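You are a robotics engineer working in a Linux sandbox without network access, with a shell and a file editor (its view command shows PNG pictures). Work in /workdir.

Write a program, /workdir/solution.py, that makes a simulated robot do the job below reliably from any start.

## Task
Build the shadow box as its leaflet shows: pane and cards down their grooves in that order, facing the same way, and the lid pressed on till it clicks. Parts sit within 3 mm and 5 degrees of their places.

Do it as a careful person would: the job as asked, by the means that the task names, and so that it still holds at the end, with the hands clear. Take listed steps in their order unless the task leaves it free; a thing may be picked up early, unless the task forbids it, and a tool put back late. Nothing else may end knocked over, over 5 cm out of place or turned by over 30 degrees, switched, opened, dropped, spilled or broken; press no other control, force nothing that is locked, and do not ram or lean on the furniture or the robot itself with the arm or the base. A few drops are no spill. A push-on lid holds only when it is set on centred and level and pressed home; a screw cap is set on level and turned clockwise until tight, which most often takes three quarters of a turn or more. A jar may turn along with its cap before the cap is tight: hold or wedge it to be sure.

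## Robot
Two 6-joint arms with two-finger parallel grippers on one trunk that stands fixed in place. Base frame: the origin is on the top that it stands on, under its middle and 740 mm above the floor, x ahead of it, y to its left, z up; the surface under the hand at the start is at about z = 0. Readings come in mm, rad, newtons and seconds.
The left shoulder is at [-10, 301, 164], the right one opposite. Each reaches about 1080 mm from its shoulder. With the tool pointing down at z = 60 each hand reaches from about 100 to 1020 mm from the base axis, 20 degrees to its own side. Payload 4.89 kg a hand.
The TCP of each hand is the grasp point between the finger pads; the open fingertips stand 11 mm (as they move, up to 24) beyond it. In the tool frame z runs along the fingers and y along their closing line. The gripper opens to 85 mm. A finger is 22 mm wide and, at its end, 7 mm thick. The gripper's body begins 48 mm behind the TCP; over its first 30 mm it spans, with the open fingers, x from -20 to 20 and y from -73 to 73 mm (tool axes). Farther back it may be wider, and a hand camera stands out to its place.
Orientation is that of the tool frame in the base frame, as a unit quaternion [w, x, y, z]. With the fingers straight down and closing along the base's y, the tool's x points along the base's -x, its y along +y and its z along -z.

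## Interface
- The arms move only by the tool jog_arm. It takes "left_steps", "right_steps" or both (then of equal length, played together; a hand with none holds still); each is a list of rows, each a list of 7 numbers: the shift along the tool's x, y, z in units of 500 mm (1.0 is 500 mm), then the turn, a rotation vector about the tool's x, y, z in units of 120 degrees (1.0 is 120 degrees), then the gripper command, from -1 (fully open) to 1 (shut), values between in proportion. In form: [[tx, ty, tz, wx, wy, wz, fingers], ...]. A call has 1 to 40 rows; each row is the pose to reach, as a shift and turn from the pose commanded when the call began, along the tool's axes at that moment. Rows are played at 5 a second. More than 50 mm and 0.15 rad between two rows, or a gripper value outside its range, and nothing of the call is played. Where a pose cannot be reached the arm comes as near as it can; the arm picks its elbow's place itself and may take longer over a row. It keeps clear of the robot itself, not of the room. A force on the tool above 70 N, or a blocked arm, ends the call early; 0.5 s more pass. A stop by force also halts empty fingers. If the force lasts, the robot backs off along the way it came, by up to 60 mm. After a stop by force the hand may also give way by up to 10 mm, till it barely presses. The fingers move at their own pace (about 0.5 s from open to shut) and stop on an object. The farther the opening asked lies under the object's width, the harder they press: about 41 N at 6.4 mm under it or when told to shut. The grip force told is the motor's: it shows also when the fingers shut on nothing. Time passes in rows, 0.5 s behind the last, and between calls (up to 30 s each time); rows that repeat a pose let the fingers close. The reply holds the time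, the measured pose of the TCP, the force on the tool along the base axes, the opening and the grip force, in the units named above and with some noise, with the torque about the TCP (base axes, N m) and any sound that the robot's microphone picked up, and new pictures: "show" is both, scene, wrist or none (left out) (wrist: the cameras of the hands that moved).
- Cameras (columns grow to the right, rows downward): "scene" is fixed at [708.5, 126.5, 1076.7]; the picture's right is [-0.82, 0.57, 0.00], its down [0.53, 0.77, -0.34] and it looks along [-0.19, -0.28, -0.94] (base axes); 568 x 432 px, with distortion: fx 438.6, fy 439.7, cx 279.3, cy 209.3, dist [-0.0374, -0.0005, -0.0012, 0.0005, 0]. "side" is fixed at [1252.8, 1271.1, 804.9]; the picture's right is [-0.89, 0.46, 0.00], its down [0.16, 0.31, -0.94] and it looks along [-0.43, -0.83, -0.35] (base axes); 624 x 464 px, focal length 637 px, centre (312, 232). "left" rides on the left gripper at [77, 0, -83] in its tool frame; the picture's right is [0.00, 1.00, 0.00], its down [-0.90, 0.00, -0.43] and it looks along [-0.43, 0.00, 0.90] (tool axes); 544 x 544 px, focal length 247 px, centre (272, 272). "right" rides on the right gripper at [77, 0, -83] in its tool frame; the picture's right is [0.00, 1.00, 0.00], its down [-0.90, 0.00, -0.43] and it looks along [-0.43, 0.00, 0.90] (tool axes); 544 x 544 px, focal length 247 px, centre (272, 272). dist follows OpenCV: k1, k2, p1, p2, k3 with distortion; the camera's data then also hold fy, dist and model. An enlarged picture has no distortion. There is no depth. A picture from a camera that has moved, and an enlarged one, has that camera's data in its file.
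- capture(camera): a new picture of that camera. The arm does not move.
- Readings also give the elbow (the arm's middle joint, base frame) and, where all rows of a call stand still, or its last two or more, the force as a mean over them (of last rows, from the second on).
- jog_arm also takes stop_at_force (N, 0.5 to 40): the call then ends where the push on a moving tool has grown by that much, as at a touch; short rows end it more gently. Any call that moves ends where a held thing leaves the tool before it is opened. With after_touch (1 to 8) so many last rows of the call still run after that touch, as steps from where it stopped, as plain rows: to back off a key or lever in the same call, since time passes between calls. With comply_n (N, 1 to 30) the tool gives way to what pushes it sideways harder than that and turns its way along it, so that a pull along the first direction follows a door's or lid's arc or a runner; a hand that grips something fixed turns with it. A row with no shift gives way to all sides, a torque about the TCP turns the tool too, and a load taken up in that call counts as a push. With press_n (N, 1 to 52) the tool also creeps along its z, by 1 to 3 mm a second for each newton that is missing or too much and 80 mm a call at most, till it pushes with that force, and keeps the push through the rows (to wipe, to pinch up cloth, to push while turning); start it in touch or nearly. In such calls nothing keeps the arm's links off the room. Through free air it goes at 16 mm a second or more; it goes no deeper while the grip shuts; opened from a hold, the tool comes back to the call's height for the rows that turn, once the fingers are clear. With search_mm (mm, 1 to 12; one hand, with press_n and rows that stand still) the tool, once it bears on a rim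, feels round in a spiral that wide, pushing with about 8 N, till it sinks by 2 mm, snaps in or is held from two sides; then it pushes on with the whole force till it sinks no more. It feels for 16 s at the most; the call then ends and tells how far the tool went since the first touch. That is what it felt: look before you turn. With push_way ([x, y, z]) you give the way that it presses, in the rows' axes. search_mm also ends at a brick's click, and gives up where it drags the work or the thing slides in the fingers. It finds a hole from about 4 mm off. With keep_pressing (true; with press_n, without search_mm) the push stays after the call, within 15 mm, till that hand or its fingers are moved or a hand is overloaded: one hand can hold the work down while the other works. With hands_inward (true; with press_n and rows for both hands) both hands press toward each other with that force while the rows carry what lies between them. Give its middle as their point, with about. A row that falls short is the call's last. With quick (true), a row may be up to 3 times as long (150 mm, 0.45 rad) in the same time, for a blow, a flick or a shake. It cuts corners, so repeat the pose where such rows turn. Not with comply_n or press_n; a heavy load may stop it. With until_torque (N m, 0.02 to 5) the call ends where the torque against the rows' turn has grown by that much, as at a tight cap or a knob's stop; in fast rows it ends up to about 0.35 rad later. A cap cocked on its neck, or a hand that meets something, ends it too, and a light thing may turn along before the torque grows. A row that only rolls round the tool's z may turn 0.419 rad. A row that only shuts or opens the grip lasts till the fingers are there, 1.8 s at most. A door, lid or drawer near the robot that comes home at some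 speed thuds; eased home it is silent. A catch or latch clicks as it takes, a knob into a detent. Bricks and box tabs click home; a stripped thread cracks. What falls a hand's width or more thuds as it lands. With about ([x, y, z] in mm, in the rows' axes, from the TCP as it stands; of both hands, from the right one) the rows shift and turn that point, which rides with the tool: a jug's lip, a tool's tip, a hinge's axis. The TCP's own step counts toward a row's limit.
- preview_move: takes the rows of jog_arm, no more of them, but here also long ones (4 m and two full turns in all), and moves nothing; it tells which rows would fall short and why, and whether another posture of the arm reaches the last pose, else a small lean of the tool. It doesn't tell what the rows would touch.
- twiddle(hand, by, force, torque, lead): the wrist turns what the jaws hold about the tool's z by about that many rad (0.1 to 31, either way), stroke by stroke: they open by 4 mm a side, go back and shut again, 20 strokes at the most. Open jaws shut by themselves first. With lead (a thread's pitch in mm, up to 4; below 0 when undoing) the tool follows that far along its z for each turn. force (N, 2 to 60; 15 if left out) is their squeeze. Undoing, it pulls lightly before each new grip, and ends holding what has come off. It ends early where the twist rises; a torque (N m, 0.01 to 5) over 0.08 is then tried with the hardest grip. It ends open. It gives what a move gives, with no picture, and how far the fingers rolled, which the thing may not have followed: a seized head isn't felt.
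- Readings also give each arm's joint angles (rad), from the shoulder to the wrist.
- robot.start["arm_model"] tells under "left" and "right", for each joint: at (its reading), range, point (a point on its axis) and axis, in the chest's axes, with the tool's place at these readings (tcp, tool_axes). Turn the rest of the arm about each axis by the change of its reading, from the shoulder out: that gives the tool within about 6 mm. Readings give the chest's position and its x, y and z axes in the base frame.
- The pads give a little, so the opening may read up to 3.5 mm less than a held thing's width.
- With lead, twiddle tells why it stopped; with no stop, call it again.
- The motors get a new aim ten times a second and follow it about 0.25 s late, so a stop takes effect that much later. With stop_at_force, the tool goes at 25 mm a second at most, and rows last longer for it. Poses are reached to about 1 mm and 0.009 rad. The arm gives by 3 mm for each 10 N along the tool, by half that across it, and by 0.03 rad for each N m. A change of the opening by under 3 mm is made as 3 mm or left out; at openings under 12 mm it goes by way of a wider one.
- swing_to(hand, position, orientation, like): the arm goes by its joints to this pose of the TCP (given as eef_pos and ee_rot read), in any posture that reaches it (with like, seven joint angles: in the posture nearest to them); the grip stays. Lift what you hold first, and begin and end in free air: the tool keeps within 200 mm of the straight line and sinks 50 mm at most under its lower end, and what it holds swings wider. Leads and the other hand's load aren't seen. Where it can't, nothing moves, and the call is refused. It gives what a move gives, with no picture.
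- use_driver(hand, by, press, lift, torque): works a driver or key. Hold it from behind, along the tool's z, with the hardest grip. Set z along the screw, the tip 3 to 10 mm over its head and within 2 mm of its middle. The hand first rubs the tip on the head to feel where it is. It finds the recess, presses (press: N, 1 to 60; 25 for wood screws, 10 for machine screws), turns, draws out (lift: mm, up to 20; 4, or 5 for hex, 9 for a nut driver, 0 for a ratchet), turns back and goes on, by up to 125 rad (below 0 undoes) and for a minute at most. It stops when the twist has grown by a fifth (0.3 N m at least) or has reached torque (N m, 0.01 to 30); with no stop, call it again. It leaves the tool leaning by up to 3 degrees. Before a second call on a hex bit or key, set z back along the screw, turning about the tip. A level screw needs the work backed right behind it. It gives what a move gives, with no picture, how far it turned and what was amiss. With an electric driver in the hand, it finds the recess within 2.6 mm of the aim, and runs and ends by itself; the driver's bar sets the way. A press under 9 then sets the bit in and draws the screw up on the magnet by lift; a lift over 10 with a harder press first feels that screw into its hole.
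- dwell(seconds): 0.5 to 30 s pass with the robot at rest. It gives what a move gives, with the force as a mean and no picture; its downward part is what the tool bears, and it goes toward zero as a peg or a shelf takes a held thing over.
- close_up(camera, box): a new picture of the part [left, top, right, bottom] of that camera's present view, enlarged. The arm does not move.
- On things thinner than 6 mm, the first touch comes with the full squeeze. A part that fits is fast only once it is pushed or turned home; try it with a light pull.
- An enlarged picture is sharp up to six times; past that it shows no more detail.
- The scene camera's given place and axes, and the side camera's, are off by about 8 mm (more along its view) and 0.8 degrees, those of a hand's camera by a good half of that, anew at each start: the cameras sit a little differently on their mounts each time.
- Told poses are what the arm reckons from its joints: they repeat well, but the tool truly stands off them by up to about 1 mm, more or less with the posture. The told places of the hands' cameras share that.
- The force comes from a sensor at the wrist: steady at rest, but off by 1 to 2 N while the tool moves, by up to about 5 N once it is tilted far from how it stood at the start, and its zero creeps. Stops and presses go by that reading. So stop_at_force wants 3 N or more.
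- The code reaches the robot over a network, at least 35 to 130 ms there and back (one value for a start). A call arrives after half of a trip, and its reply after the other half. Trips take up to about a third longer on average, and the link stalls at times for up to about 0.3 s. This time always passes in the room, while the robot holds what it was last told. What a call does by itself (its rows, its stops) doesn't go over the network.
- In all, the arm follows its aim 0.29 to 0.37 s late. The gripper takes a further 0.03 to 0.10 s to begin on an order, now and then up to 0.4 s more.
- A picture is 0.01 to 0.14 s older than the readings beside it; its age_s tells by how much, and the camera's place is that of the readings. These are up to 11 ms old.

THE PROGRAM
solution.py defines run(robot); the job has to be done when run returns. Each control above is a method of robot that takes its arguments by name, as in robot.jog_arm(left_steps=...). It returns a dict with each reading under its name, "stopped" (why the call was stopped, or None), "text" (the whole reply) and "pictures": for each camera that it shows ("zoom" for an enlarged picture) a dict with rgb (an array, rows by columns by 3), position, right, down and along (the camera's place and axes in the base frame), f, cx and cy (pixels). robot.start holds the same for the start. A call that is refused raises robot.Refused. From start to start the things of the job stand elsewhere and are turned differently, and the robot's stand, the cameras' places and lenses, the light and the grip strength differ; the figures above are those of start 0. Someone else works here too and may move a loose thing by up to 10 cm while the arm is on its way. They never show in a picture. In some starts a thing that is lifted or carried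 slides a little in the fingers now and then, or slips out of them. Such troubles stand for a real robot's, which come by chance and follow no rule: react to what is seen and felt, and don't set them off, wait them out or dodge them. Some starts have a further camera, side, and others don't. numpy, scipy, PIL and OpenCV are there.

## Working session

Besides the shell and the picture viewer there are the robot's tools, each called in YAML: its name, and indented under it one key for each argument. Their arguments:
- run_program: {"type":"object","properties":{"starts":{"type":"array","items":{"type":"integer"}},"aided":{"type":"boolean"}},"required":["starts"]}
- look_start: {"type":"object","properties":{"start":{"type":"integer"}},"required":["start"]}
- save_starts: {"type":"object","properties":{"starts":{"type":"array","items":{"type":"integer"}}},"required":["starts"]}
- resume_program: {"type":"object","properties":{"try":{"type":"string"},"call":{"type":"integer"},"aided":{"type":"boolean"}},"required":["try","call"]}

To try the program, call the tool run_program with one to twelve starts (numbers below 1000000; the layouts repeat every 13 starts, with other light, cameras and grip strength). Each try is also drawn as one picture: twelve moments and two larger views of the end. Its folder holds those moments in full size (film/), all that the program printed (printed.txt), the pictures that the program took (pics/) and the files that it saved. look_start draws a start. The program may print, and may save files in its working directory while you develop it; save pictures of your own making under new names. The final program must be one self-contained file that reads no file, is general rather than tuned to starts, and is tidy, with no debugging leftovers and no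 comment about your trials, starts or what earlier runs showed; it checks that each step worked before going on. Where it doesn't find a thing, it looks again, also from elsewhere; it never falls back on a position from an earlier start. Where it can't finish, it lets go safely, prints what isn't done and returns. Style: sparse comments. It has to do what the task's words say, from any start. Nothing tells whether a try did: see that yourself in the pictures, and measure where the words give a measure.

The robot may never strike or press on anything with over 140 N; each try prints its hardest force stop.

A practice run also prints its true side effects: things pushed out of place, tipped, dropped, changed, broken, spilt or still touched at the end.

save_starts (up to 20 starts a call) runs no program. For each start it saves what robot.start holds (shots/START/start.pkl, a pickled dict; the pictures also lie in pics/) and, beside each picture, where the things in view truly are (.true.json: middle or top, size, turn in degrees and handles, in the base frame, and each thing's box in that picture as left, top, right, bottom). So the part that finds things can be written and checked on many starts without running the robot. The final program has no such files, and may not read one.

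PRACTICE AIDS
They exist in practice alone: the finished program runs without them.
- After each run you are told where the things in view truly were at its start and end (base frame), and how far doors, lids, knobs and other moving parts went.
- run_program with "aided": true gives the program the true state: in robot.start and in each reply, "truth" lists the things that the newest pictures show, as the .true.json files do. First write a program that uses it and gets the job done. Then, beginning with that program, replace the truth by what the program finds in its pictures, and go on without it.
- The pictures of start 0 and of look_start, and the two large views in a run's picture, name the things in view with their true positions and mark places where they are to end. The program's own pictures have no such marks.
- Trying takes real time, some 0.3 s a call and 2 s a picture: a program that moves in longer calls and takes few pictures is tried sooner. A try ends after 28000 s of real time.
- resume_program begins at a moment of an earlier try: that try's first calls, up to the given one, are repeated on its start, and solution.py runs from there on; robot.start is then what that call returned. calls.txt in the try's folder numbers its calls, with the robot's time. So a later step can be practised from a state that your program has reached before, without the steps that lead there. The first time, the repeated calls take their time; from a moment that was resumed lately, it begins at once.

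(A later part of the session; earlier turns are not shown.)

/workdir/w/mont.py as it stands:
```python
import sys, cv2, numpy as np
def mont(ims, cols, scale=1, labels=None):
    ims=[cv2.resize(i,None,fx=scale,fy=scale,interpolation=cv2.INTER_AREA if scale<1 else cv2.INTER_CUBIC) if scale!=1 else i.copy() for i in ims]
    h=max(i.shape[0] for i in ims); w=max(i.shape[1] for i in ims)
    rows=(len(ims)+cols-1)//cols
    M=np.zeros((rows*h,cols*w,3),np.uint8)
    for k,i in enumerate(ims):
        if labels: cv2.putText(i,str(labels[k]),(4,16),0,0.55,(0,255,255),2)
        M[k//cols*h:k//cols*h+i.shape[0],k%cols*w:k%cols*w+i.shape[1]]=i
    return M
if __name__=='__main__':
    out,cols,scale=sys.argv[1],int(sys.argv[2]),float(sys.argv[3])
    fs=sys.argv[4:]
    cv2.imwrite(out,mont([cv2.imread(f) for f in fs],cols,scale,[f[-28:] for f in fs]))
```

View /workdir/w/m.png

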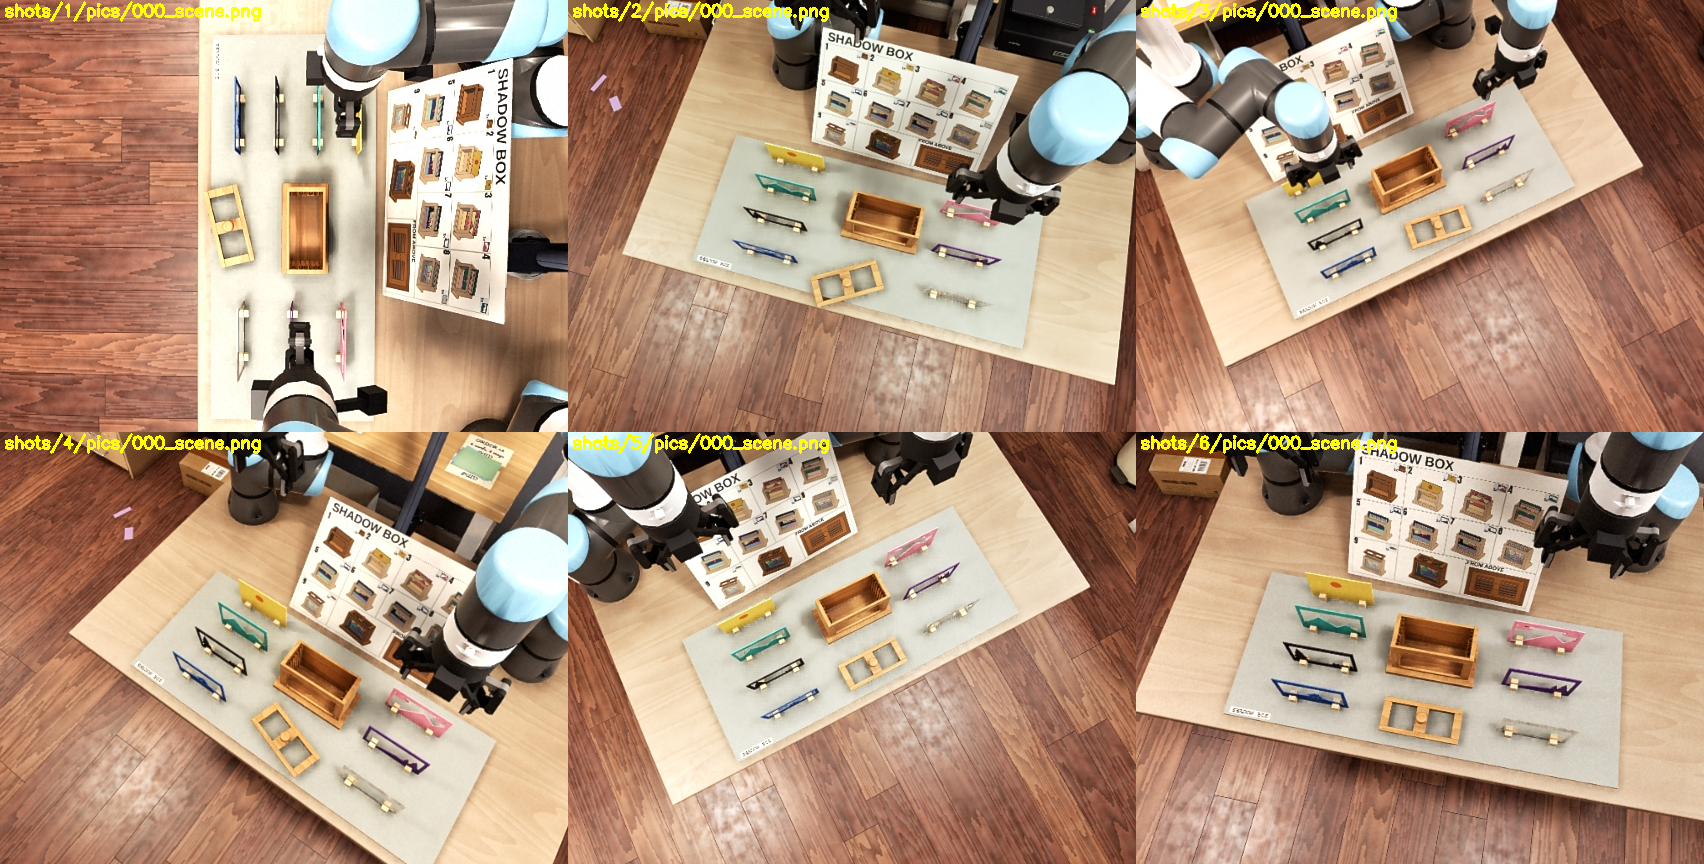

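View /workdir/w/m2.png

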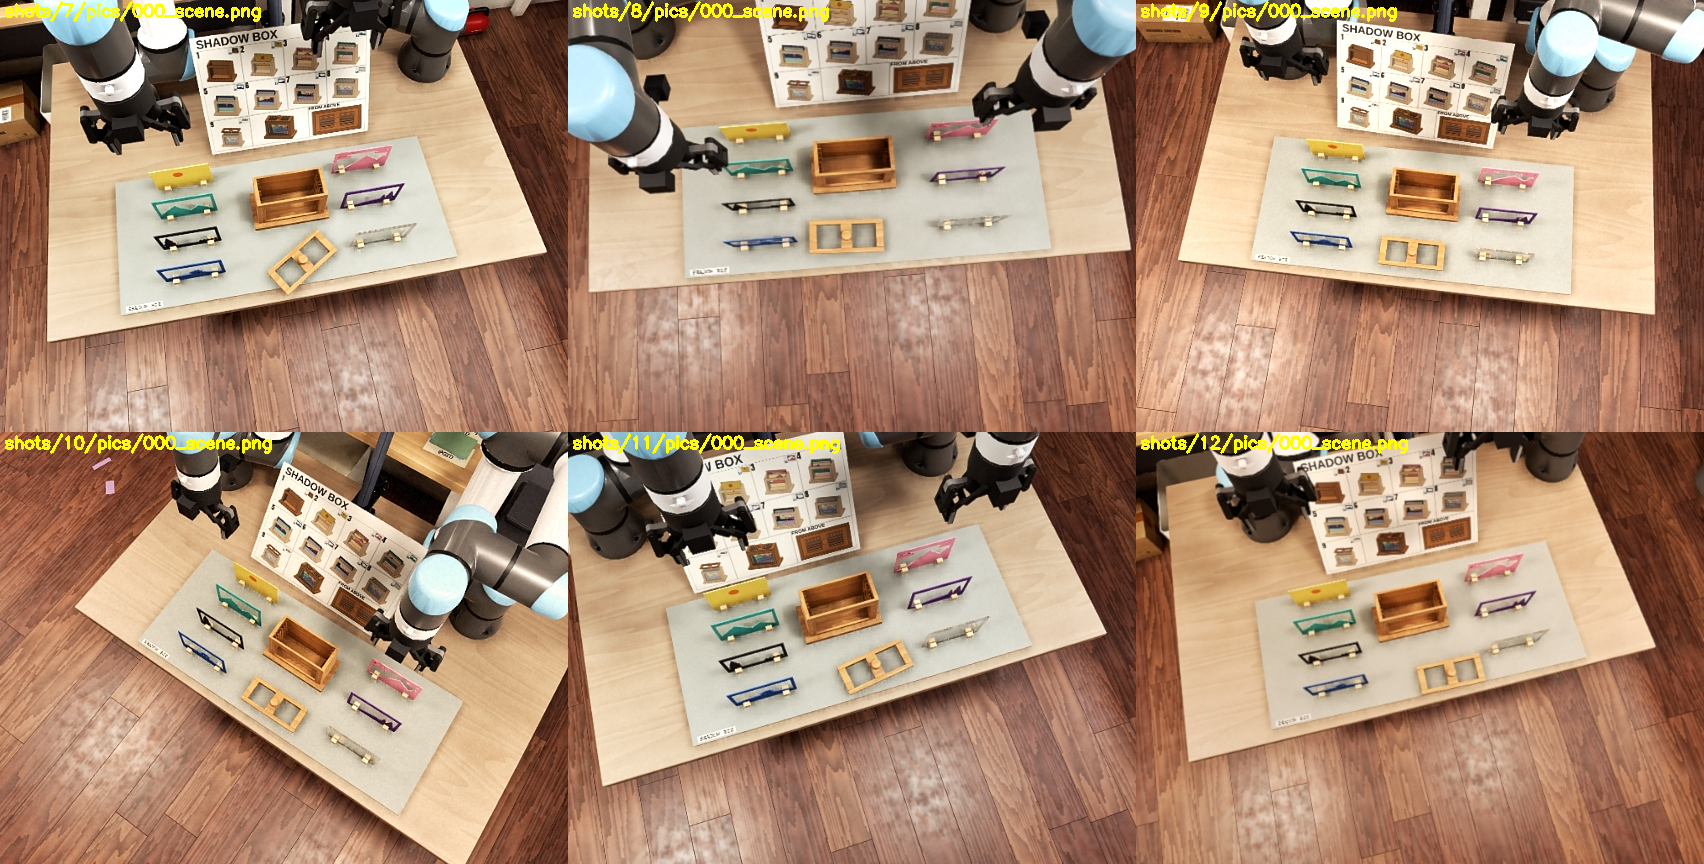

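```bash
cd /workdir; cat > w/lib0.py <<'E'
import numpy as np, cv2
from scipy.spatial.transform import Rotation as Rot

def quat_R(q):
    return Rot.from_quat([q[1], q[2], q[3], q[0]]).as_matrix()
def R_quat(R):
    x,y,z,w=Rot.from_matrix(R).as_quat(); return [w,x,y,z]
DOWN=np.diag([-1.0,1.0,-1.0])
def down(yaw_deg, pitch=0):
    return Rot.from_euler('z',yaw_deg,degrees=True).as_matrix()@DOWN@Rot.from_euler('y',pitch,degrees=True).as_matrix()

class Arm:
    def __init__(s, robot, side):
        s.robot, s.side = robot, side
        s.last=robot.start
        s.p=np.array(robot.start[side+'_eef_pos'],float); s.R=quat_R(robot.start[side+'_ee_rot'])
        s.g=1-2*robot.start[side+'_opening']/85
        s.g=float(np.clip(s.g,-1,1))
    def meas(s):
        return np.array(s.last[s.side+'_eef_pos'],float), quat_R(s.last[s.side+'_ee_rot'])
    def go(s,p=None,R=None,opening=None,step=40,hold=1,**kw):
        p=s.p if p is None else np.array(p,float); R=s.R if R is None else R
        if opening is not None: s.g=1-2*opening/85
        d=s.R.T@(p-s.p); w=Rot.from_matrix(s.R.T@R).as_rotvec()
        n=max(1,int(np.ceil(max(np.linalg.norm(d)/step,np.linalg.norm(w)/0.12))))
        rows=[[*(d*k/n/500),*(w*k/n/np.radians(120)),s.g] for k in range(1,n+1)]
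        rows+= [rows[-1]]*hold
        rows=[[float(v) for v in r] for r in rows]
        s.last=s.robot.jog_arm(**{s.side+'_steps':rows},**kw)
        if s.last['stopped']:
            s.p,s.R=s.meas()
        else: s.p,s.R=p,R
        return s.last
E
cat w/lib0.py > solution.py; cat >> solution.py <<'E'

def run(robot):
    L=Arm(robot,'left'); Rr=Arm(robot,'right')
    r=L.go([420,330,450],down(0)); print(r['text']); print(list(r.keys()))
    r=Rr.go([420,-400,450],down(0)); print(r['text'])
    robot.capture(camera='scene')
    r=robot.close_up(camera='scene',box=[345,55,555,280]); print(r['text'], {k:v for k,v in r['pictures']['zoom'].items() if k!='rgb'}, r['pictures']['zoom']['rgb'].shape)
    # leaflet
    r=L.go([480,100,420],down(0)); 
    r=L.go([430,-22,330],down(0,50),show='wrist'); print(r['text'])
    robot.close_up(camera='left',box=[72,20,472,420])
    r=L.go([445,-50,260],down(0),show='wrist'); print(r['text'])
    r=L.go([445,-50,260],down(90),show='wrist'); print(r['text'])
    r=L.go([445,-50,180],down(90),show='wrist'); print(r['text'])
    r=L.go([445,-50,260],down(-90),show='wrist'); print(r['text'])
    r=L.go([445,-50,180],down(-90),show='wrist'); print(r['text'])
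E

```

```text
(no output)
```

run_program:
  starts: [0]
  aided: true

```text
start 0: the program ran to its end; ended at 24 s after 12 calls; force stops 0; side effects: none; picture: runs/002_start0/film.png
truly, at the start (base frame, mm): shadow box frame middle [445.0, -50.0, 70.0], turned 90.0 degrees; white rimmed pane middle [576.0, 167.0, 59.0], turned 91.0 degrees; black scenery card middle [511.0, -274.0, 59.0], turned 91.0 degrees; purple scenery card middle [477.0, 166.0, 59.0], turned 91.0 degrees; blue scenery card middle [590.0, -273.0, 59.0], turned 91.0 degrees; teal scenery card middle [430.0, -275.0, 59.0], turned 91.0 degrees; pink scenery card middle [375.0, 165.0, 59.0], turned 91.0 degrees; yellow scenery card middle [351.0, -275.0, 59.0], turned 91.0 degrees; shadow box lid middle [598.0, -94.0, 26.0], turned -58.0 degrees; shadow box leaflet middle [174.0, -22.0, 133.0], turned 88.0 degrees
truly, at the end (base frame, mm): shadow box frame middle [445.0, -50.0, 70.0], turned 90.0 degrees; white rimmed pane middle [576.0, 167.0, 59.0], turned 91.0 degrees; black scenery card middle [511.0, -274.0, 59.0], turned 91.0 degrees; purple scenery card middle [477.0, 166.0, 59.0], turned 91.0 degrees; blue scenery card middle [590.0, -273.0, 59.0], turned 91.0 degrees; teal scenery card middle [430.0, -275.0, 59.0], turned 91.0 degrees; pink scenery card middle [375.0, 165.0, 59.0], turned 91.0 degrees; yellow scenery card middle [351.0, -275.0, 59.0], turned 91.0 degrees; shadow box lid middle [598.0, -94.0, 26.0], turned -58.0 degrees; shadow box board middle [477.0, -54.0, 13.0], turned 91.0 degrees; shadow box leaflet middle [184.0, -24.0, 133.0], turned 91.0 degrees
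68.0, -369.9, 565.9]
left joints allow a turn about the tool's z of: [5.236, -0.698]
chest position: [-0.0, 0.0, 164.0]
chest axes: [[1.0, 0.0, 0.0], [0.0, 1.0, 0.0], [0.0, 0.0, 1.0]]
time: 16.3
left_eef_pos: [445.4, -49.6, 180.2]
left_ee_rot: [-0.001, -0.706, 0.708, 0.0]
left_wrist_force: [0.2, 0.4, 0.0]
left_wrist_torque: [-0.06, 0.01, 0.01]
left_opening: 85.0
left_finger_force: 0.2
left_joint angles: [0.66, 0.307, 0.0, 1.648, 1.955, 1.567, 2.227]
left_elbow: [158.1, 334.9, 569.0]
right_eef_pos: [419.9, -399.8, 449.7]
right_ee_rot: [0.001, 0.0, 1.0, 0.0]
right_wrist_force: [-0.4, 0.3, -0.1]
right_wrist_torque: [-0.04, -0.05, 0.0]
right_opening: 85.0
right_finger_force: 0.1
right_joint angles: [-0.325, -0.328, 0.0, 1.574, 1.246, 1.571, -0.325]
right_elbow: [-68.0, -369.9, 565.9]
left joints allow a turn about the tool's z of: [5.236, -0.698]
chest position: [-0.0, 0.0, 164.0]
chest axes: [[1.0, 0.0, 0.0], [0.0, 1.0, 0.0], [0.0, 0.0, 1.0]]
time: 22.6
left_eef_pos: [445.3, -50.0, 260.4]
left_ee_rot: [0.001, 0.708, 0.706, 0.001]
left_wrist_force: [0.0, 0.6, -0.6]
left_wrist_torque: [-0.09, -0.02, 0.01]
left_opening: 85.0
left_finger_force: 0.0
left_joint angles: [0.661, 0.255, 0.0, 1.504, 1.761, 1.571, -0.911]
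left_elbow: [140.0, 349.0, 575.0]
right_eef_pos: [419.9, -399.8, 449.7]
right_ee_rot: [0.001, 0.0, 1.0, 0.0]
right_wrist_force: [-0.4, 0.4, 0.1]
right_wrist_torque: [-0.05, -0.06, -0.01]
right_opening: 85.0
right_finger_force: 0.1
right_joint angles: [-0.325, -0.328, 0.0, 1.574, 1.246, 1.571, -0.325]
right_elbow: [-68.0, -369.9, 565.9]
left joints allow a turn about the tool's z of: [2.094, -3.84]
chest position: [-0.0, 0.0, 164.0]
chest axes: [[1.0, 0.0, 0.0], [0.0, 1.0, 0.0], [0.0, 0.0, 1.0]]
time: 23.8
left_eef_pos: [445.4, -49.8, 180.2]
left_ee_rot: [0.001, 0.708, 0.707, 0.001]
left_wrist_force: [0.0, 0.3, -0.2]
left_wrist_torque: [-0.05, -0.02, 0.01]
left_opening: 85.0
left_finger_force: 0.0
left_joint angles: [0.661, 0.309, 0.0, 1.646, 1.957, 1.571, -0.909]
left_elbow: [157.9, 335.0, 569.1]
right_eef_pos: [419.9, -399.8, 449.7]
right_ee_rot: [0.001, 0.0, 1.0, 0.0]
right_wrist_force: [-0.5, 0.1, 0.0]
right_wrist_torque: [-0.01, -0.06, 0.0]
right_opening: 85.0
right_finger_force: 0.1
right_joint angles: [-0.325, -0.328, 0.0, 1.574, 1.246, 1.571, -0.325]
right_elbow: [-68.0, -369.9, 565.9]
left joints allow a turn about the tool's z of: [2.094, -3.84]
chest position: [-0.0, 0.0, 164.0]
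chest axes: [[1.0, 0.0, 0.0], [0.0, 1.0, 0.0], [0.0, 0.0, 1.0]]
```

```bash
cd /workdir; ls -R runs/002_start0 | head -60; cat runs/002_start0/calls.txt; head -90 runs/002_start0/printed.txt
```

```text
runs/002_start0:
calls.txt
film
film.png
pics
printed.txt
solution.py

runs/002_start0/film:
00_0s.png
01_0s.png
02_4s.png
03_4s.png
04_4s.png
05_11s.png
06_11s.png
07_23s.png
08_23s.png
09_23s.png
10_24s.png
11_24s.png

runs/002_start0/pics:
000_left.json
000_left.png
000_right.json
000_right.png
000_scene.json
000_scene.png
000_side.json
000_side.png
003_scene.json
003_scene.png
004_zoom.json
004_zoom.png
006_left.json
006_left.png
007_zoom.json
007_zoom.png
008_left.json
008_left.png
010_left.json
010_left.png
011_left.json
011_left.png
012_left.json
012_left.png
014_left.json
014_left.png
1 2.3 s jog_arm
2 3.9 s jog_arm
3 4.0 s capture
4 4.1 s close_up
5 6.2 s jog_arm
6 8.7 s jog_arm
7 8.8 s close_up
8 11.3 s jog_arm
9 15.0 s jog_arm
10 16.3 s jog_arm
11 22.6 s jog_arm
12 23.8 s jog_arm
time: 2.3
left_eef_pos: [419.1, 330.3, 450.2]
left_ee_rot: [0.0, 0.001, 1.0, -0.001]
left_wrist_force: [0.0, 0.3, -0.2]
left_wrist_torque: [-0.05, -0.01, 0.0]
left_opening: 85.0
left_finger_force: 0.1
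left_joint angles: [-0.127, -0.304, 0.0, 1.557, 1.253, 1.569, -0.129]
left_elbow: [-64.9, 397.0, 569.9]
right_eef_pos: [380.9, -283.0, 479.4]
right_ee_rot: [0.001, 0.0, 1.0, 0.0]
right_wrist_force: [0.0, 0.1, 0.1]
right_wrist_torque: [-0.02, 0.01, 0.0]
right_opening: 85.0
right_finger_force: 0.0
right_joint angles: [0.009, -0.332, 0.0, 1.494, 1.164, 1.571, 0.009]
right_elbow: [-77.9, -414.0, 566.1]
left joints allow a turn about the tool's z of: [2.793, -3.142]
chest position: [-0.0, 0.0, 164.0]
chest axes: [[1.0, 0.0, 0.0], [0.0, 1.0, 0.0], [0.0, 0.0, 1.0]]
['stopped', 'text', 'time', 'left_eef_pos', 'left_ee_rot', 'left_wrist_force', 'left_wrist_torque', 'left_opening', 'left_finger_force', 'left_joint angles', 'left_elbow', 'right_eef_pos', 'right_ee_rot', 'right_wrist_force', 'right_wrist_torque', 'right_opening', 'right_finger_force', 'right_joint angles', 'right_elbow', "left joints allow a turn about the tool's z of", 'chest position', 'chest axes', 'truth', 'pictures']
time: 3.9
left_eef_pos: [419.3, 330.2, 450.2]
left_ee_rot: [0.0, 0.001, 1.0, 0.0]
left_wrist_force: [0.0, 0.1, 0.0]
left_wrist_torque: [0.0, -0.01, 0.0]
left_opening: 85.0
left_finger_force: 0.1
left_joint angles: [-0.126, -0.304, 0.0, 1.557, 1.253, 1.571, -0.127]
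left_elbow: [-64.9, 397.0, 569.9]
right_eef_pos: [420.0, -400.1, 449.7]
right_ee_rot: [0.001, 0.0, 1.0, 0.001]
right_wrist_force: [-0.4, 0.1, 0.1]
right_wrist_torque: [-0.01, -0.04, 0.01]
right_opening: 85.0
right_finger_force: 0.0
right_joint angles: [-0.326, -0.328, 0.0, 1.573, 1.246, 1.569, -0.326]
right_elbow: [-67.1, -370.0, 565.9]
right joints allow a turn about the tool's z of: [3.316, -2.618]
chest position: [-0.0, 0.0, 164.0]
chest axes: [[1.0, 0.0, 0.0], [0.0, 1.0, 0.0], [0.0, 0.0, 1.0]]
1.90 times; it has an f, cx and cy of its own {'position': array([ 708.5,  126.5, 1076.7]), 'right': array([-0.8243,  0.5661,  0.    ]), 'down': array([ 0.5317,  0.7742, -0.3434]), 'along': array([-0.1944, -0.2831, -0.9392]), 'f': 833.0, 'cx': -5.6, 'cy': 297.3, 'age_s': 0.033} (434, 568, 3)
time: 8.7
left_eef_pos: [430.2, -21.9, 330.0]
left_ee_rot: [-0.423, 0.001, 0.906, -0.001]
left_wrist_force: [-0.4, 0.1, 0.9]
left_wrist_torque: [-0.05, -0.13, 0.0]
left_opening: 85.0
left_finger_force: 0.0
left_joint angles: [0.482, 0.597, 0.0, 0.866, 0.649, 1.208, 0.321]
left_elbow: [268.0, 302.9, 515.9]
right_eef_pos: [419.9, -399.8, 449.7]
right_ee_rot: [0.001, 0.0, 1.0, 0.0]
right_wrist_force: [-0.2, 0.2, -0.1]
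right_wrist_torque: [-0.02, -0.03, 0.0]
right_opening: 85.0
right_finger_force: 0.0
right_joint angles: [-0.325, -0.328, 0.0, 1.574, 1.246, 1.571, -0.325]
right_elbow: [-68.0, -369.9, 565.9]
left joints allow a turn about the tool's z of: [3.316, -2.618]
chest position: [-0.0, 0.0, 164.0]
chest axes: [[1.0, -0.0001, 0.0], [0.0001, 1.0, 0.0], [0.0, 0.0, 1.0]]
time: 11.3
left_eef_pos: [445.5, -49.6, 260.6]
left_ee_rot: [-0.001, -0.001, 1.0, 0.0]
left_wrist_force: [0.0, 0.3, -0.3]
left_wrist_torque: [-0.06, 0.0, 0.03]
left_opening: 85.0
left_finger_force: 0.1
left_joint angles: [0.66, 0.255, 0.0, 1.501, 1.756, 1.569, 0.663]
left_elbow: [141.0, 349.1, 575.0]
right_eef_pos: [419.8, -399.8, 449.7]
right_ee_rot: [0.001, 0.0, 1.0, 0.0]
right_wrist_force: [-0.4, 0.1, 0.0]
right_wrist_torque: [0.0, -0.05, 0.01]
right_opening: 85.0
right_finger_force: 0.2
right_joint angles: [-0.325, -0.328, 0.0, 1.574, 1.246, 1.571, -0.325]
right_elbow: [-68.0, -369.9, 565.9]
left joints allow a turn about the tool's z of: [3.665, -2.269]
chest position: [-0.0, 0.0, 164.0]
chest axes: [[1.0, 0.0, 0.0], [0.0, 1.0, 0.0], [0.0, 0.0, 1.0]]
time: 15.0
left_eef_pos: [445.2, -49.5, 259.9]
left_ee_rot: [-0.001, -0.707, 0.708, 0.0]
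left_wrist_force: [-0.2, 0.6, 0.5]
left_wrist_torque: [-0.12, -0.03, 0.0]
left_opening: 85.0
left_finger_force: 0.0
left_joint angles: [0.66, 0.255, 0.0, 1.504, 1.759, 1.567, 2.229]
```

View /workdir/runs/002_start0/film.png

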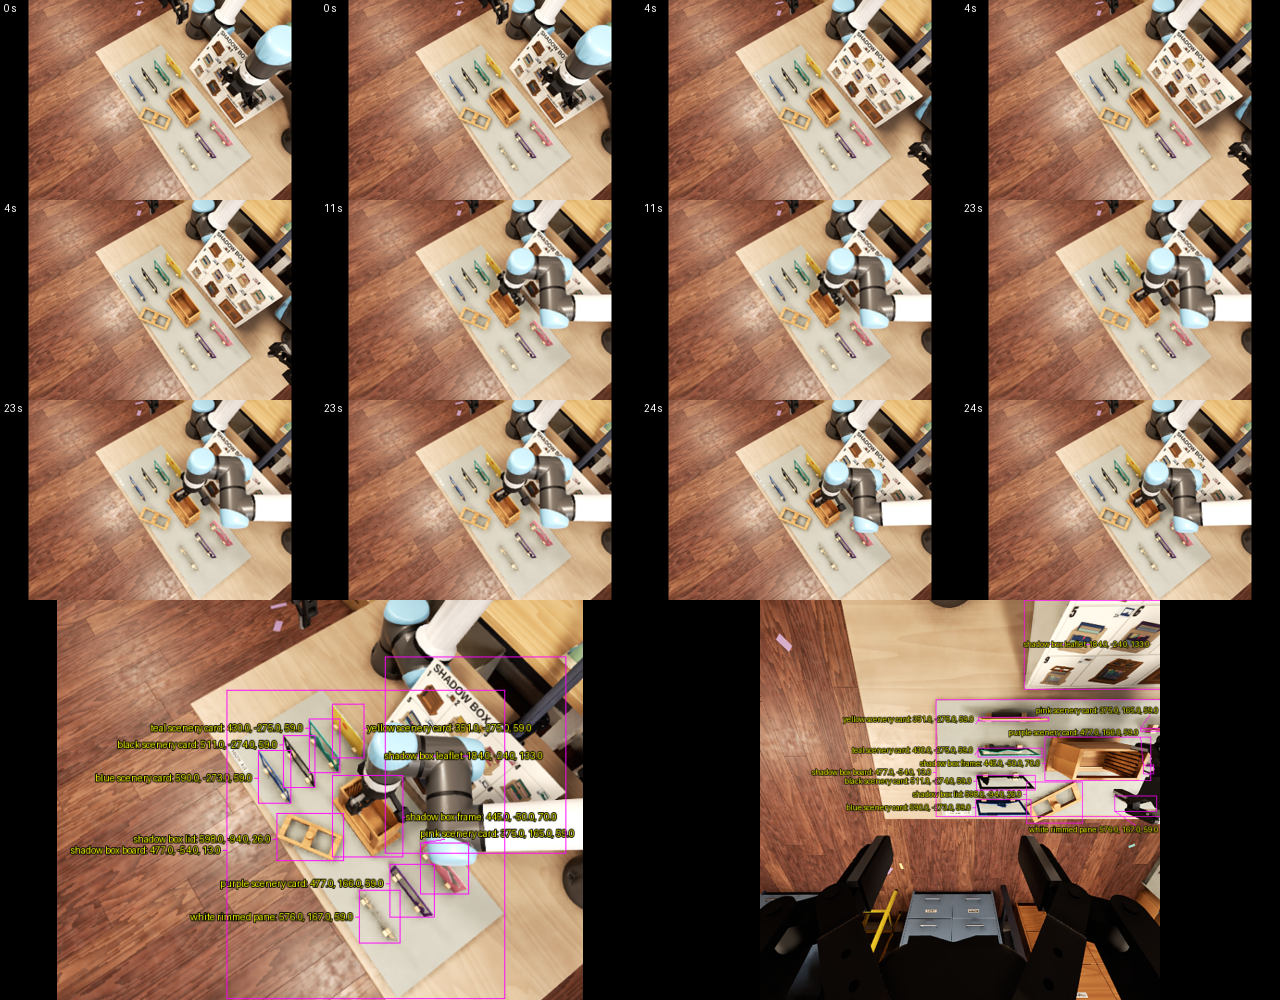

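```bash
cd /workdir; R=runs/002_start0/pics; python3 w/mont.py w/m.png 2 1.3 $R/000_scene.png $R/003_scene.png;  python3 w/mont.py w/m2.png 3 1 $R/006_left.png $R/008_left.png $R/010_left.png $R/011_left.png $R/012_left.png $R/014_left.png
```

```text
(no output)
```

View /workdir/w/m.png

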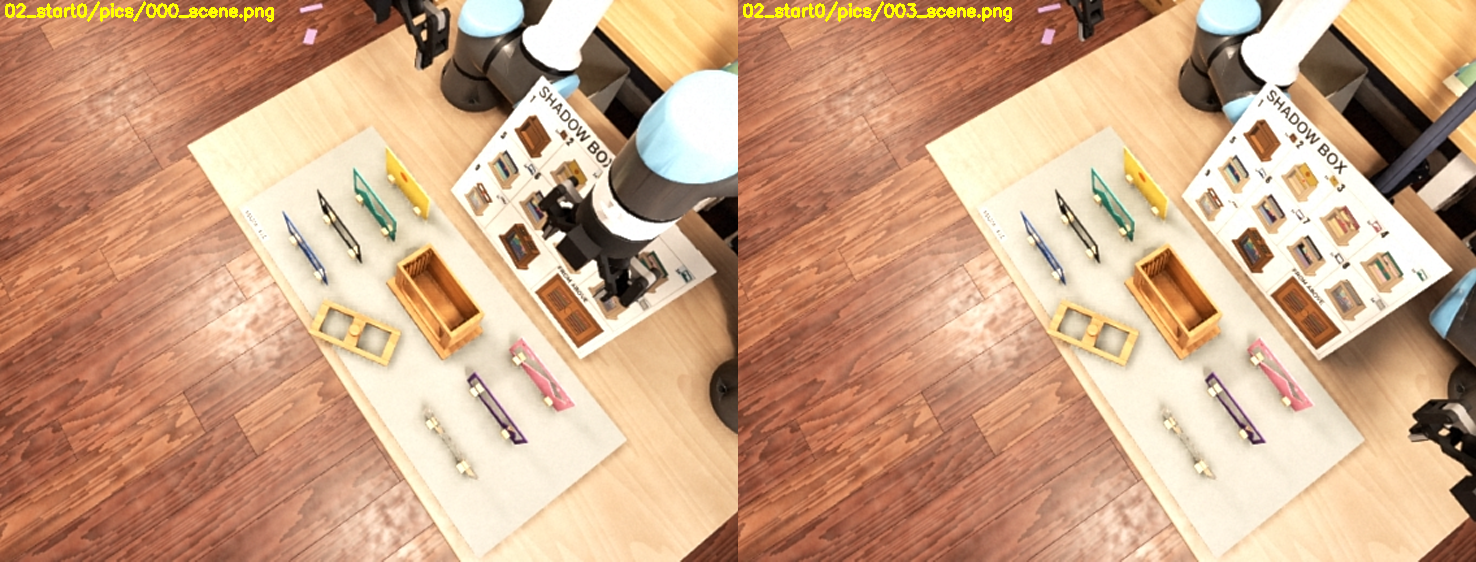

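View /workdir/w/m2.png

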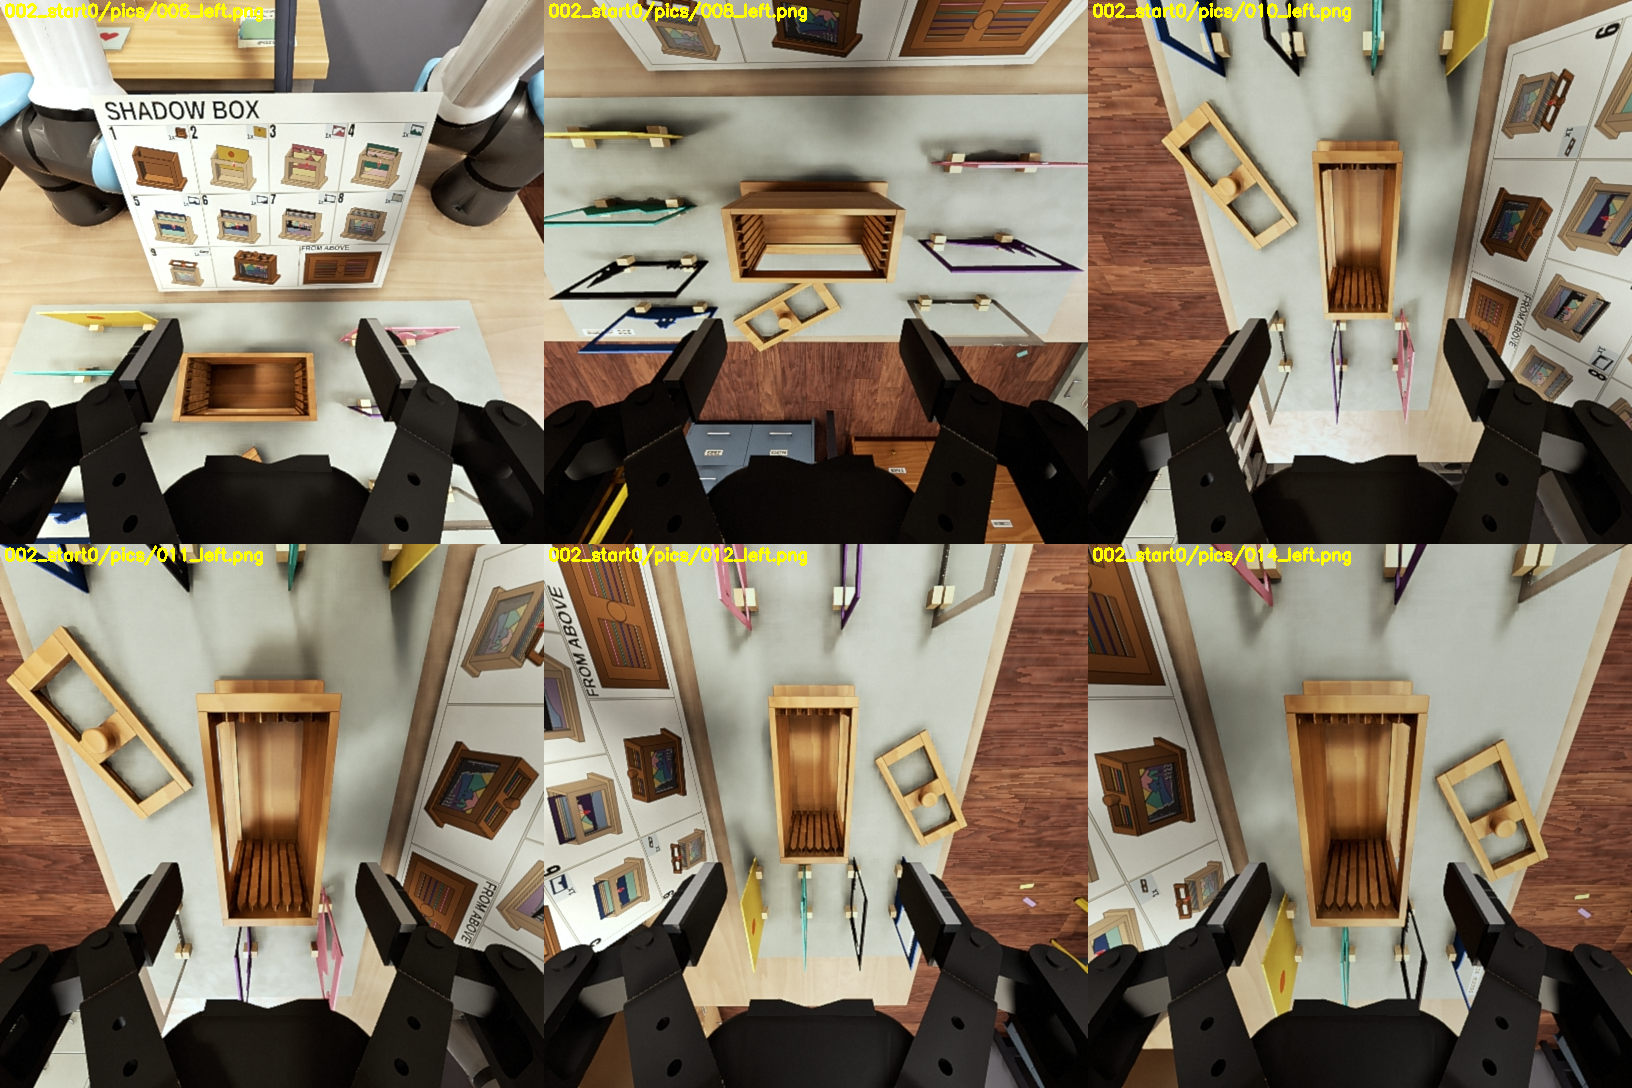

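```bash
cd /workdir; cat w/lib0.py > solution.py; cat >> solution.py <<'E'

def run(robot):
    L=Arm(robot,'left'); Rr=Arm(robot,'right')
    r=Rr.go([550,-400,450],down(0))
    r=L.go([480,100,420],down(0)); 
    r=L.go([430,-22,330],down(0,50),show='wrist')
    for (u,v) in [(150,160),(230,160),(305,160),(385,160),(170,220),(238,220),(302,220),(368,220),(190,268),(255,268),(340,268)]:
        robot.close_up(camera='left',box=[u-45,v-45,u+45,v+45])
    r=L.go([445,-50,260],down(0),show='wrist')
    r=L.go([445,-50,180],down(90),show='wrist')
    robot.close_up(camera='left',box=[190,110,350,270])
    robot.close_up(camera='left',box=[200,260,350,410])
    robot.close_up(camera='left',box=[0,70,210,280])
    r=L.go([560,-50,230],down(0,0),show='wrist')
    r=L.go([560,-50,200],down(0,30),show='wrist')
    r=L.go([640,-50,170],down(0,60),show='wrist')
    robot.close_up(camera='left',box=[172,122,372,322])
    robot.close_up(camera='left',box=[0,122,200,322])
    robot.close_up(camera='left',box=[344,122,544,322])
E

```

```text
(no output)
```

run_program:
  starts: [0]
  aided: true

```text
start 0: the program ran to its end; ended at 21 s after 25 calls; force stops 0; side effects: shadow leaflet is still touched; picture: runs/003_start0/film.png
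truly, at the start (base frame, mm): shadow box frame middle [445.0, -50.0, 70.0], turned 90.0 degrees; white rimmed pane middle [576.0, 167.0, 59.0], turned 91.0 degrees; black scenery card middle [511.0, -274.0, 59.0], turned 91.0 degrees; purple scenery card middle [477.0, 166.0, 59.0], turned 91.0 degrees; blue scenery card middle [590.0, -273.0, 59.0], turned 91.0 degrees; teal scenery card middle [430.0, -275.0, 59.0], turned 91.0 degrees; pink scenery card middle [375.0, 165.0, 59.0], turned 91.0 degrees; yellow scenery card middle [351.0, -275.0, 59.0], turned 91.0 degrees; shadow box lid middle [598.0, -94.0, 26.0], turned -58.0 degrees; shadow box leaflet middle [174.0, -22.0, 133.0], turned 88.0 degrees
truly, at the end (base frame, mm): shadow box frame middle [445.0, -50.0, 70.0], turned 90.0 degrees; white rimmed pane middle [576.0, 167.0, 59.0], turned 91.0 degrees; black scenery card middle [511.0, -274.0, 59.0], turned 91.0 degrees; purple scenery card middle [477.0, 166.0, 59.0], turned 91.0 degrees; blue scenery card middle [590.0, -273.0, 59.0], turned 91.0 degrees; teal scenery card middle [430.0, -275.0, 59.0], turned 91.0 degrees; pink scenery card middle [375.0, 165.0, 59.0], turned 91.0 degrees; yellow scenery card middle [351.0, -275.0, 59.0], turned 91.0 degrees; shadow box lid middle [598.0, -94.0, 26.0], turned -58.0 degrees; shadow box board middle [477.0, -54.0, 13.0], turned 91.0 degrees; shadow box leaflet middle [188.0, -31.0, 133.0], turned 92.0 degrees
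```

```bash
cd /workdir; R=runs/003_start0/pics; ls $R/*.png | tr '\n' ' '; Z=($(ls $R/*zoom.png)); python3 w/mont.py w/m.png 3 1 ${Z[@]:0:6};  python3 w/mont.py w/m2.png 3 1 ${Z[@]:6:5}; ls runs/003_start0/film
```

```text
runs/003_start0/pics/000_left.png runs/003_start0/pics/000_right.png runs/003_start0/pics/000_scene.png runs/003_start0/pics/000_side.png runs/003_start0/pics/003_left.png runs/003_start0/pics/005_zoom.png runs/003_start0/pics/006_zoom.png runs/003_start0/pics/007_zoom.png runs/003_start0/pics/008_zoom.png runs/003_start0/pics/009_zoom.png runs/003_start0/pics/010_zoom.png runs/003_start0/pics/011_zoom.png runs/003_start0/pics/012_zoom.png runs/003_start0/pics/013_zoom.png runs/003_start0/pics/014_zoom.png runs/003_start0/pics/015_zoom.png runs/003_start0/pics/016_left.png runs/003_start0/pics/017_left.png runs/003_start0/pics/019_zoom.png runs/003_start0/pics/020_zoom.png runs/003_start0/pics/021_zoom.png runs/003_start0/pics/022_left.png runs/003_start0/pics/023_left.png runs/003_start0/pics/025_left.png runs/003_start0/pics/026_zoom.png runs/003_start0/pics/027_zoom.png runs/003_start0/pics/028_zoom.png 00_0s.png
01_0s.png
02_6s.png
03_6s.png
04_6s.png
05_13s.png
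06_13s.png
07_19s.png
08_19s.png
09_19s.png
10_21s.png
11_21s.png
```

View /workdir/w/m.png

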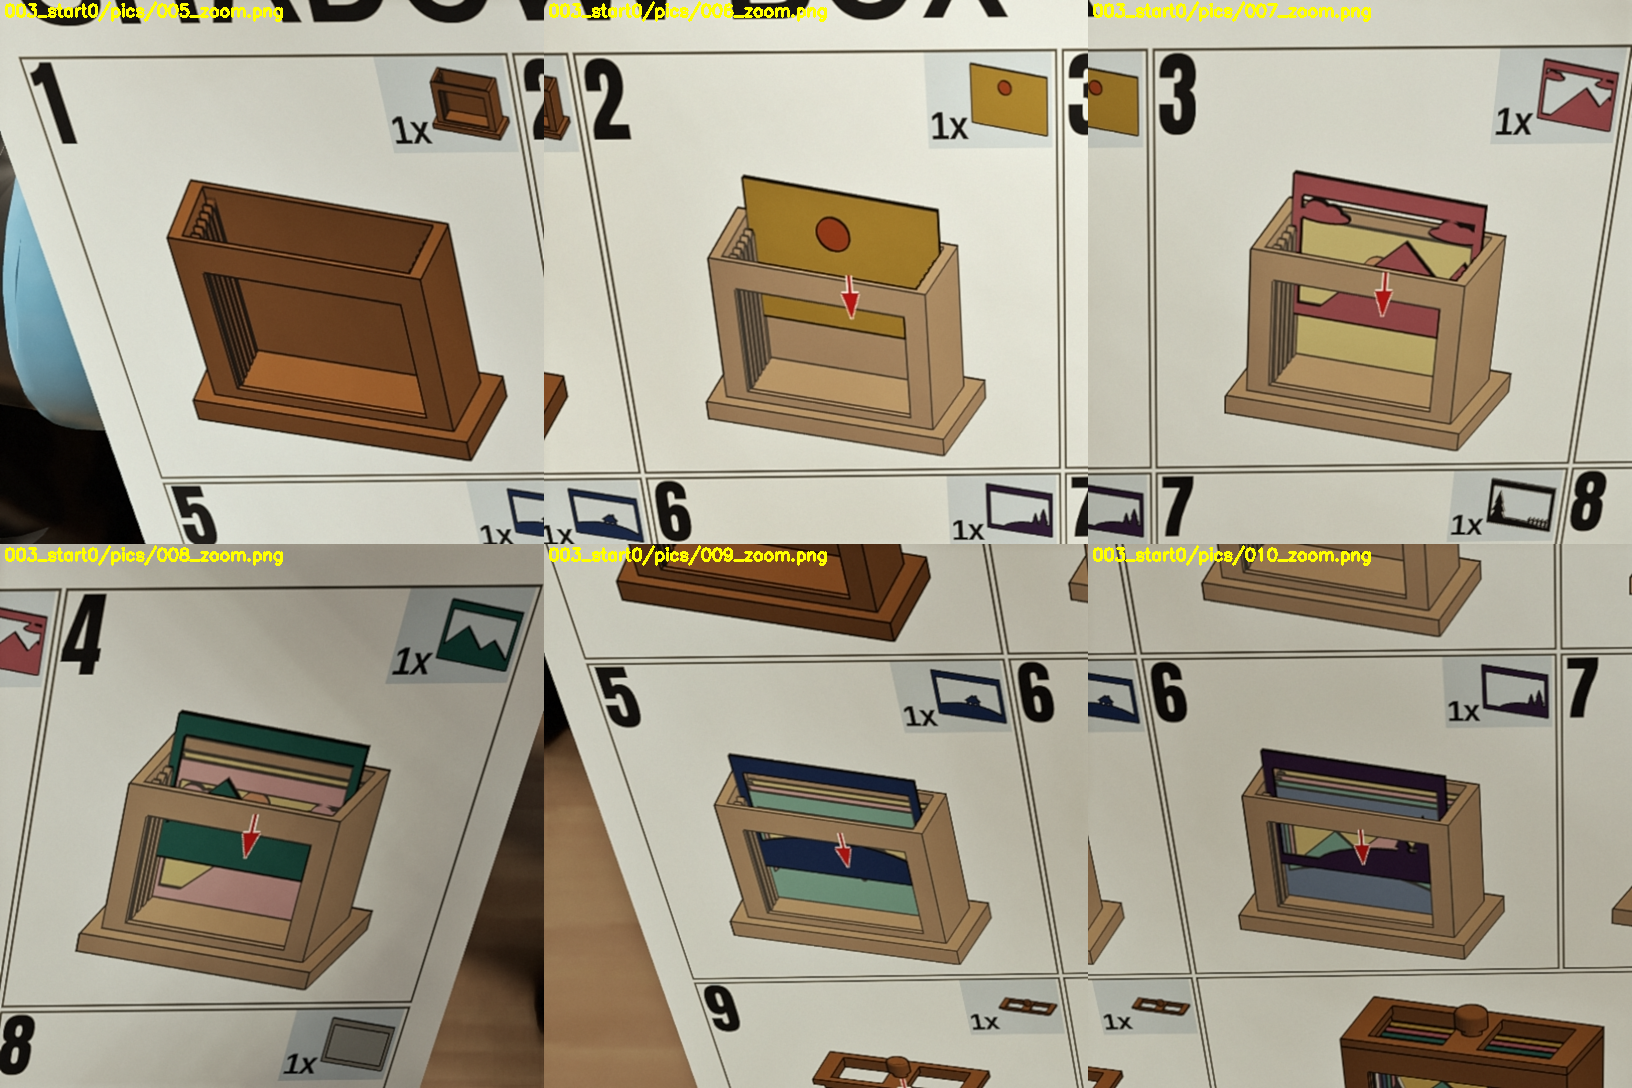

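View /workdir/w/m2.png

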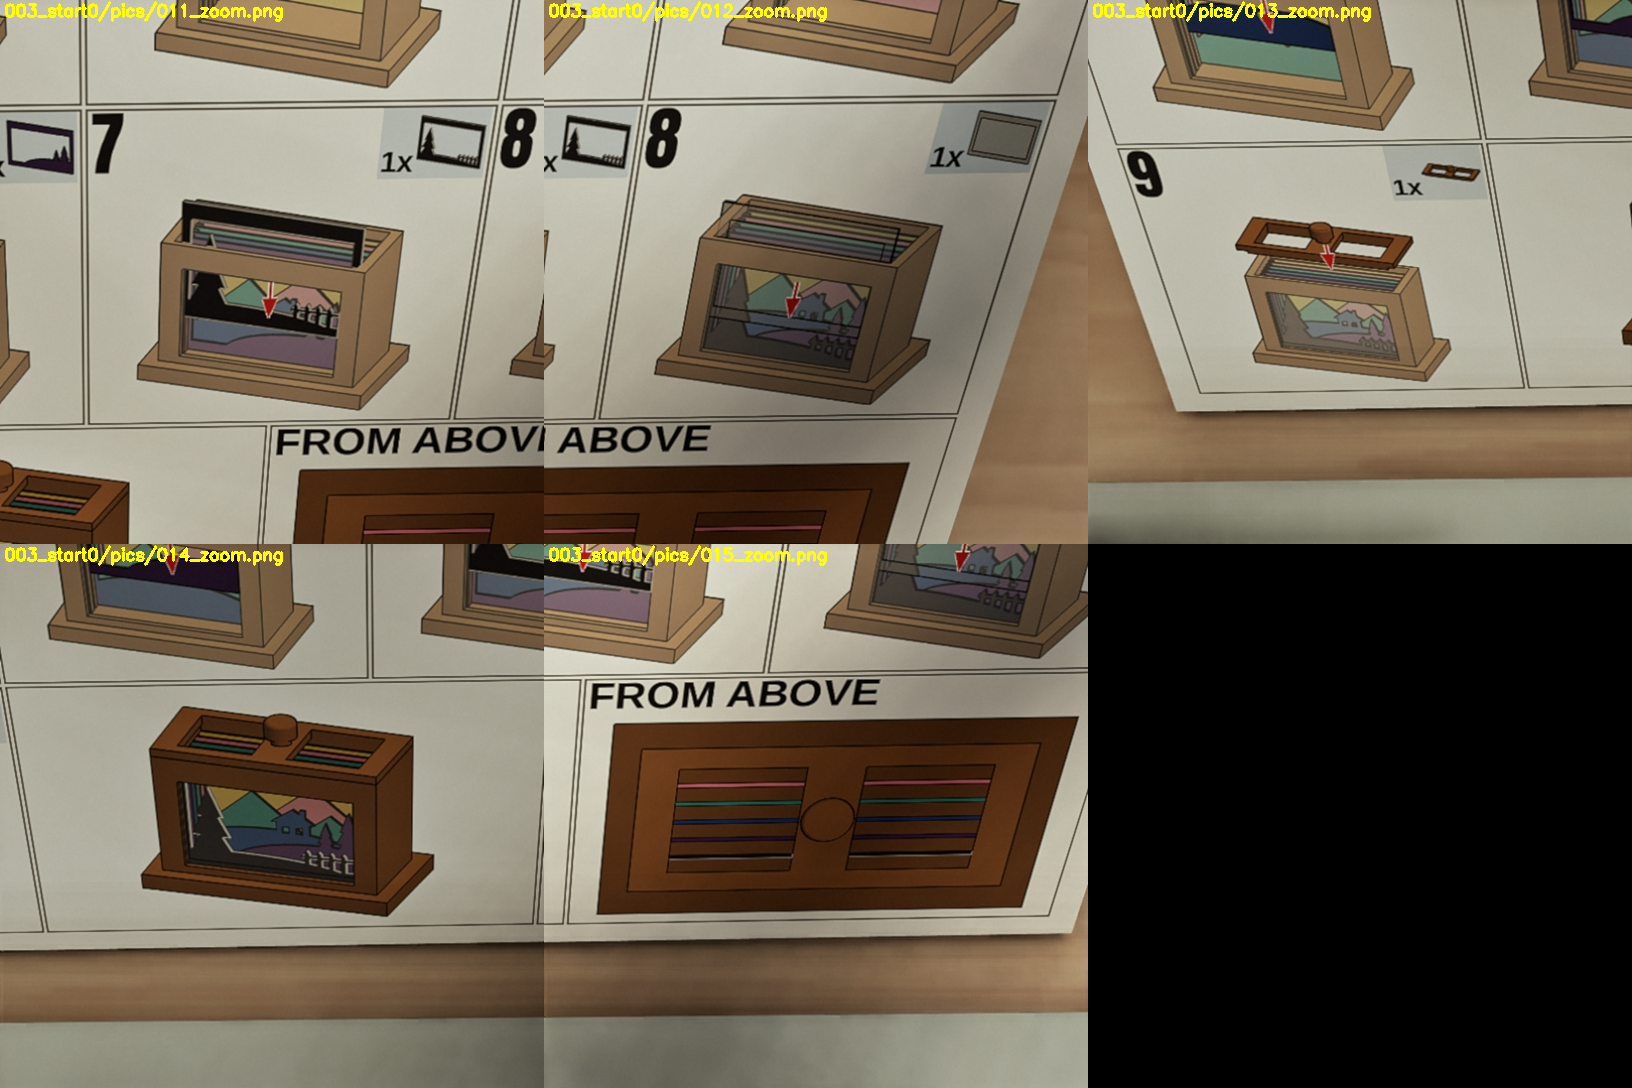

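```bash
cd /workdir; R=runs/003_start0/pics; python3 w/mont.py w/m.png 3 1 $R/019_zoom.png $R/020_zoom.png $R/021_zoom.png $R/022_left.png $R/023_left.png $R/025_left.png ;  python3 w/mont.py w/m2.png 3 1 $R/026_zoom.png $R/027_zoom.png $R/028_zoom.png runs/003_start0/film/{01_0s,04_6s,11_21s}.png
```

```text
(no output)
```

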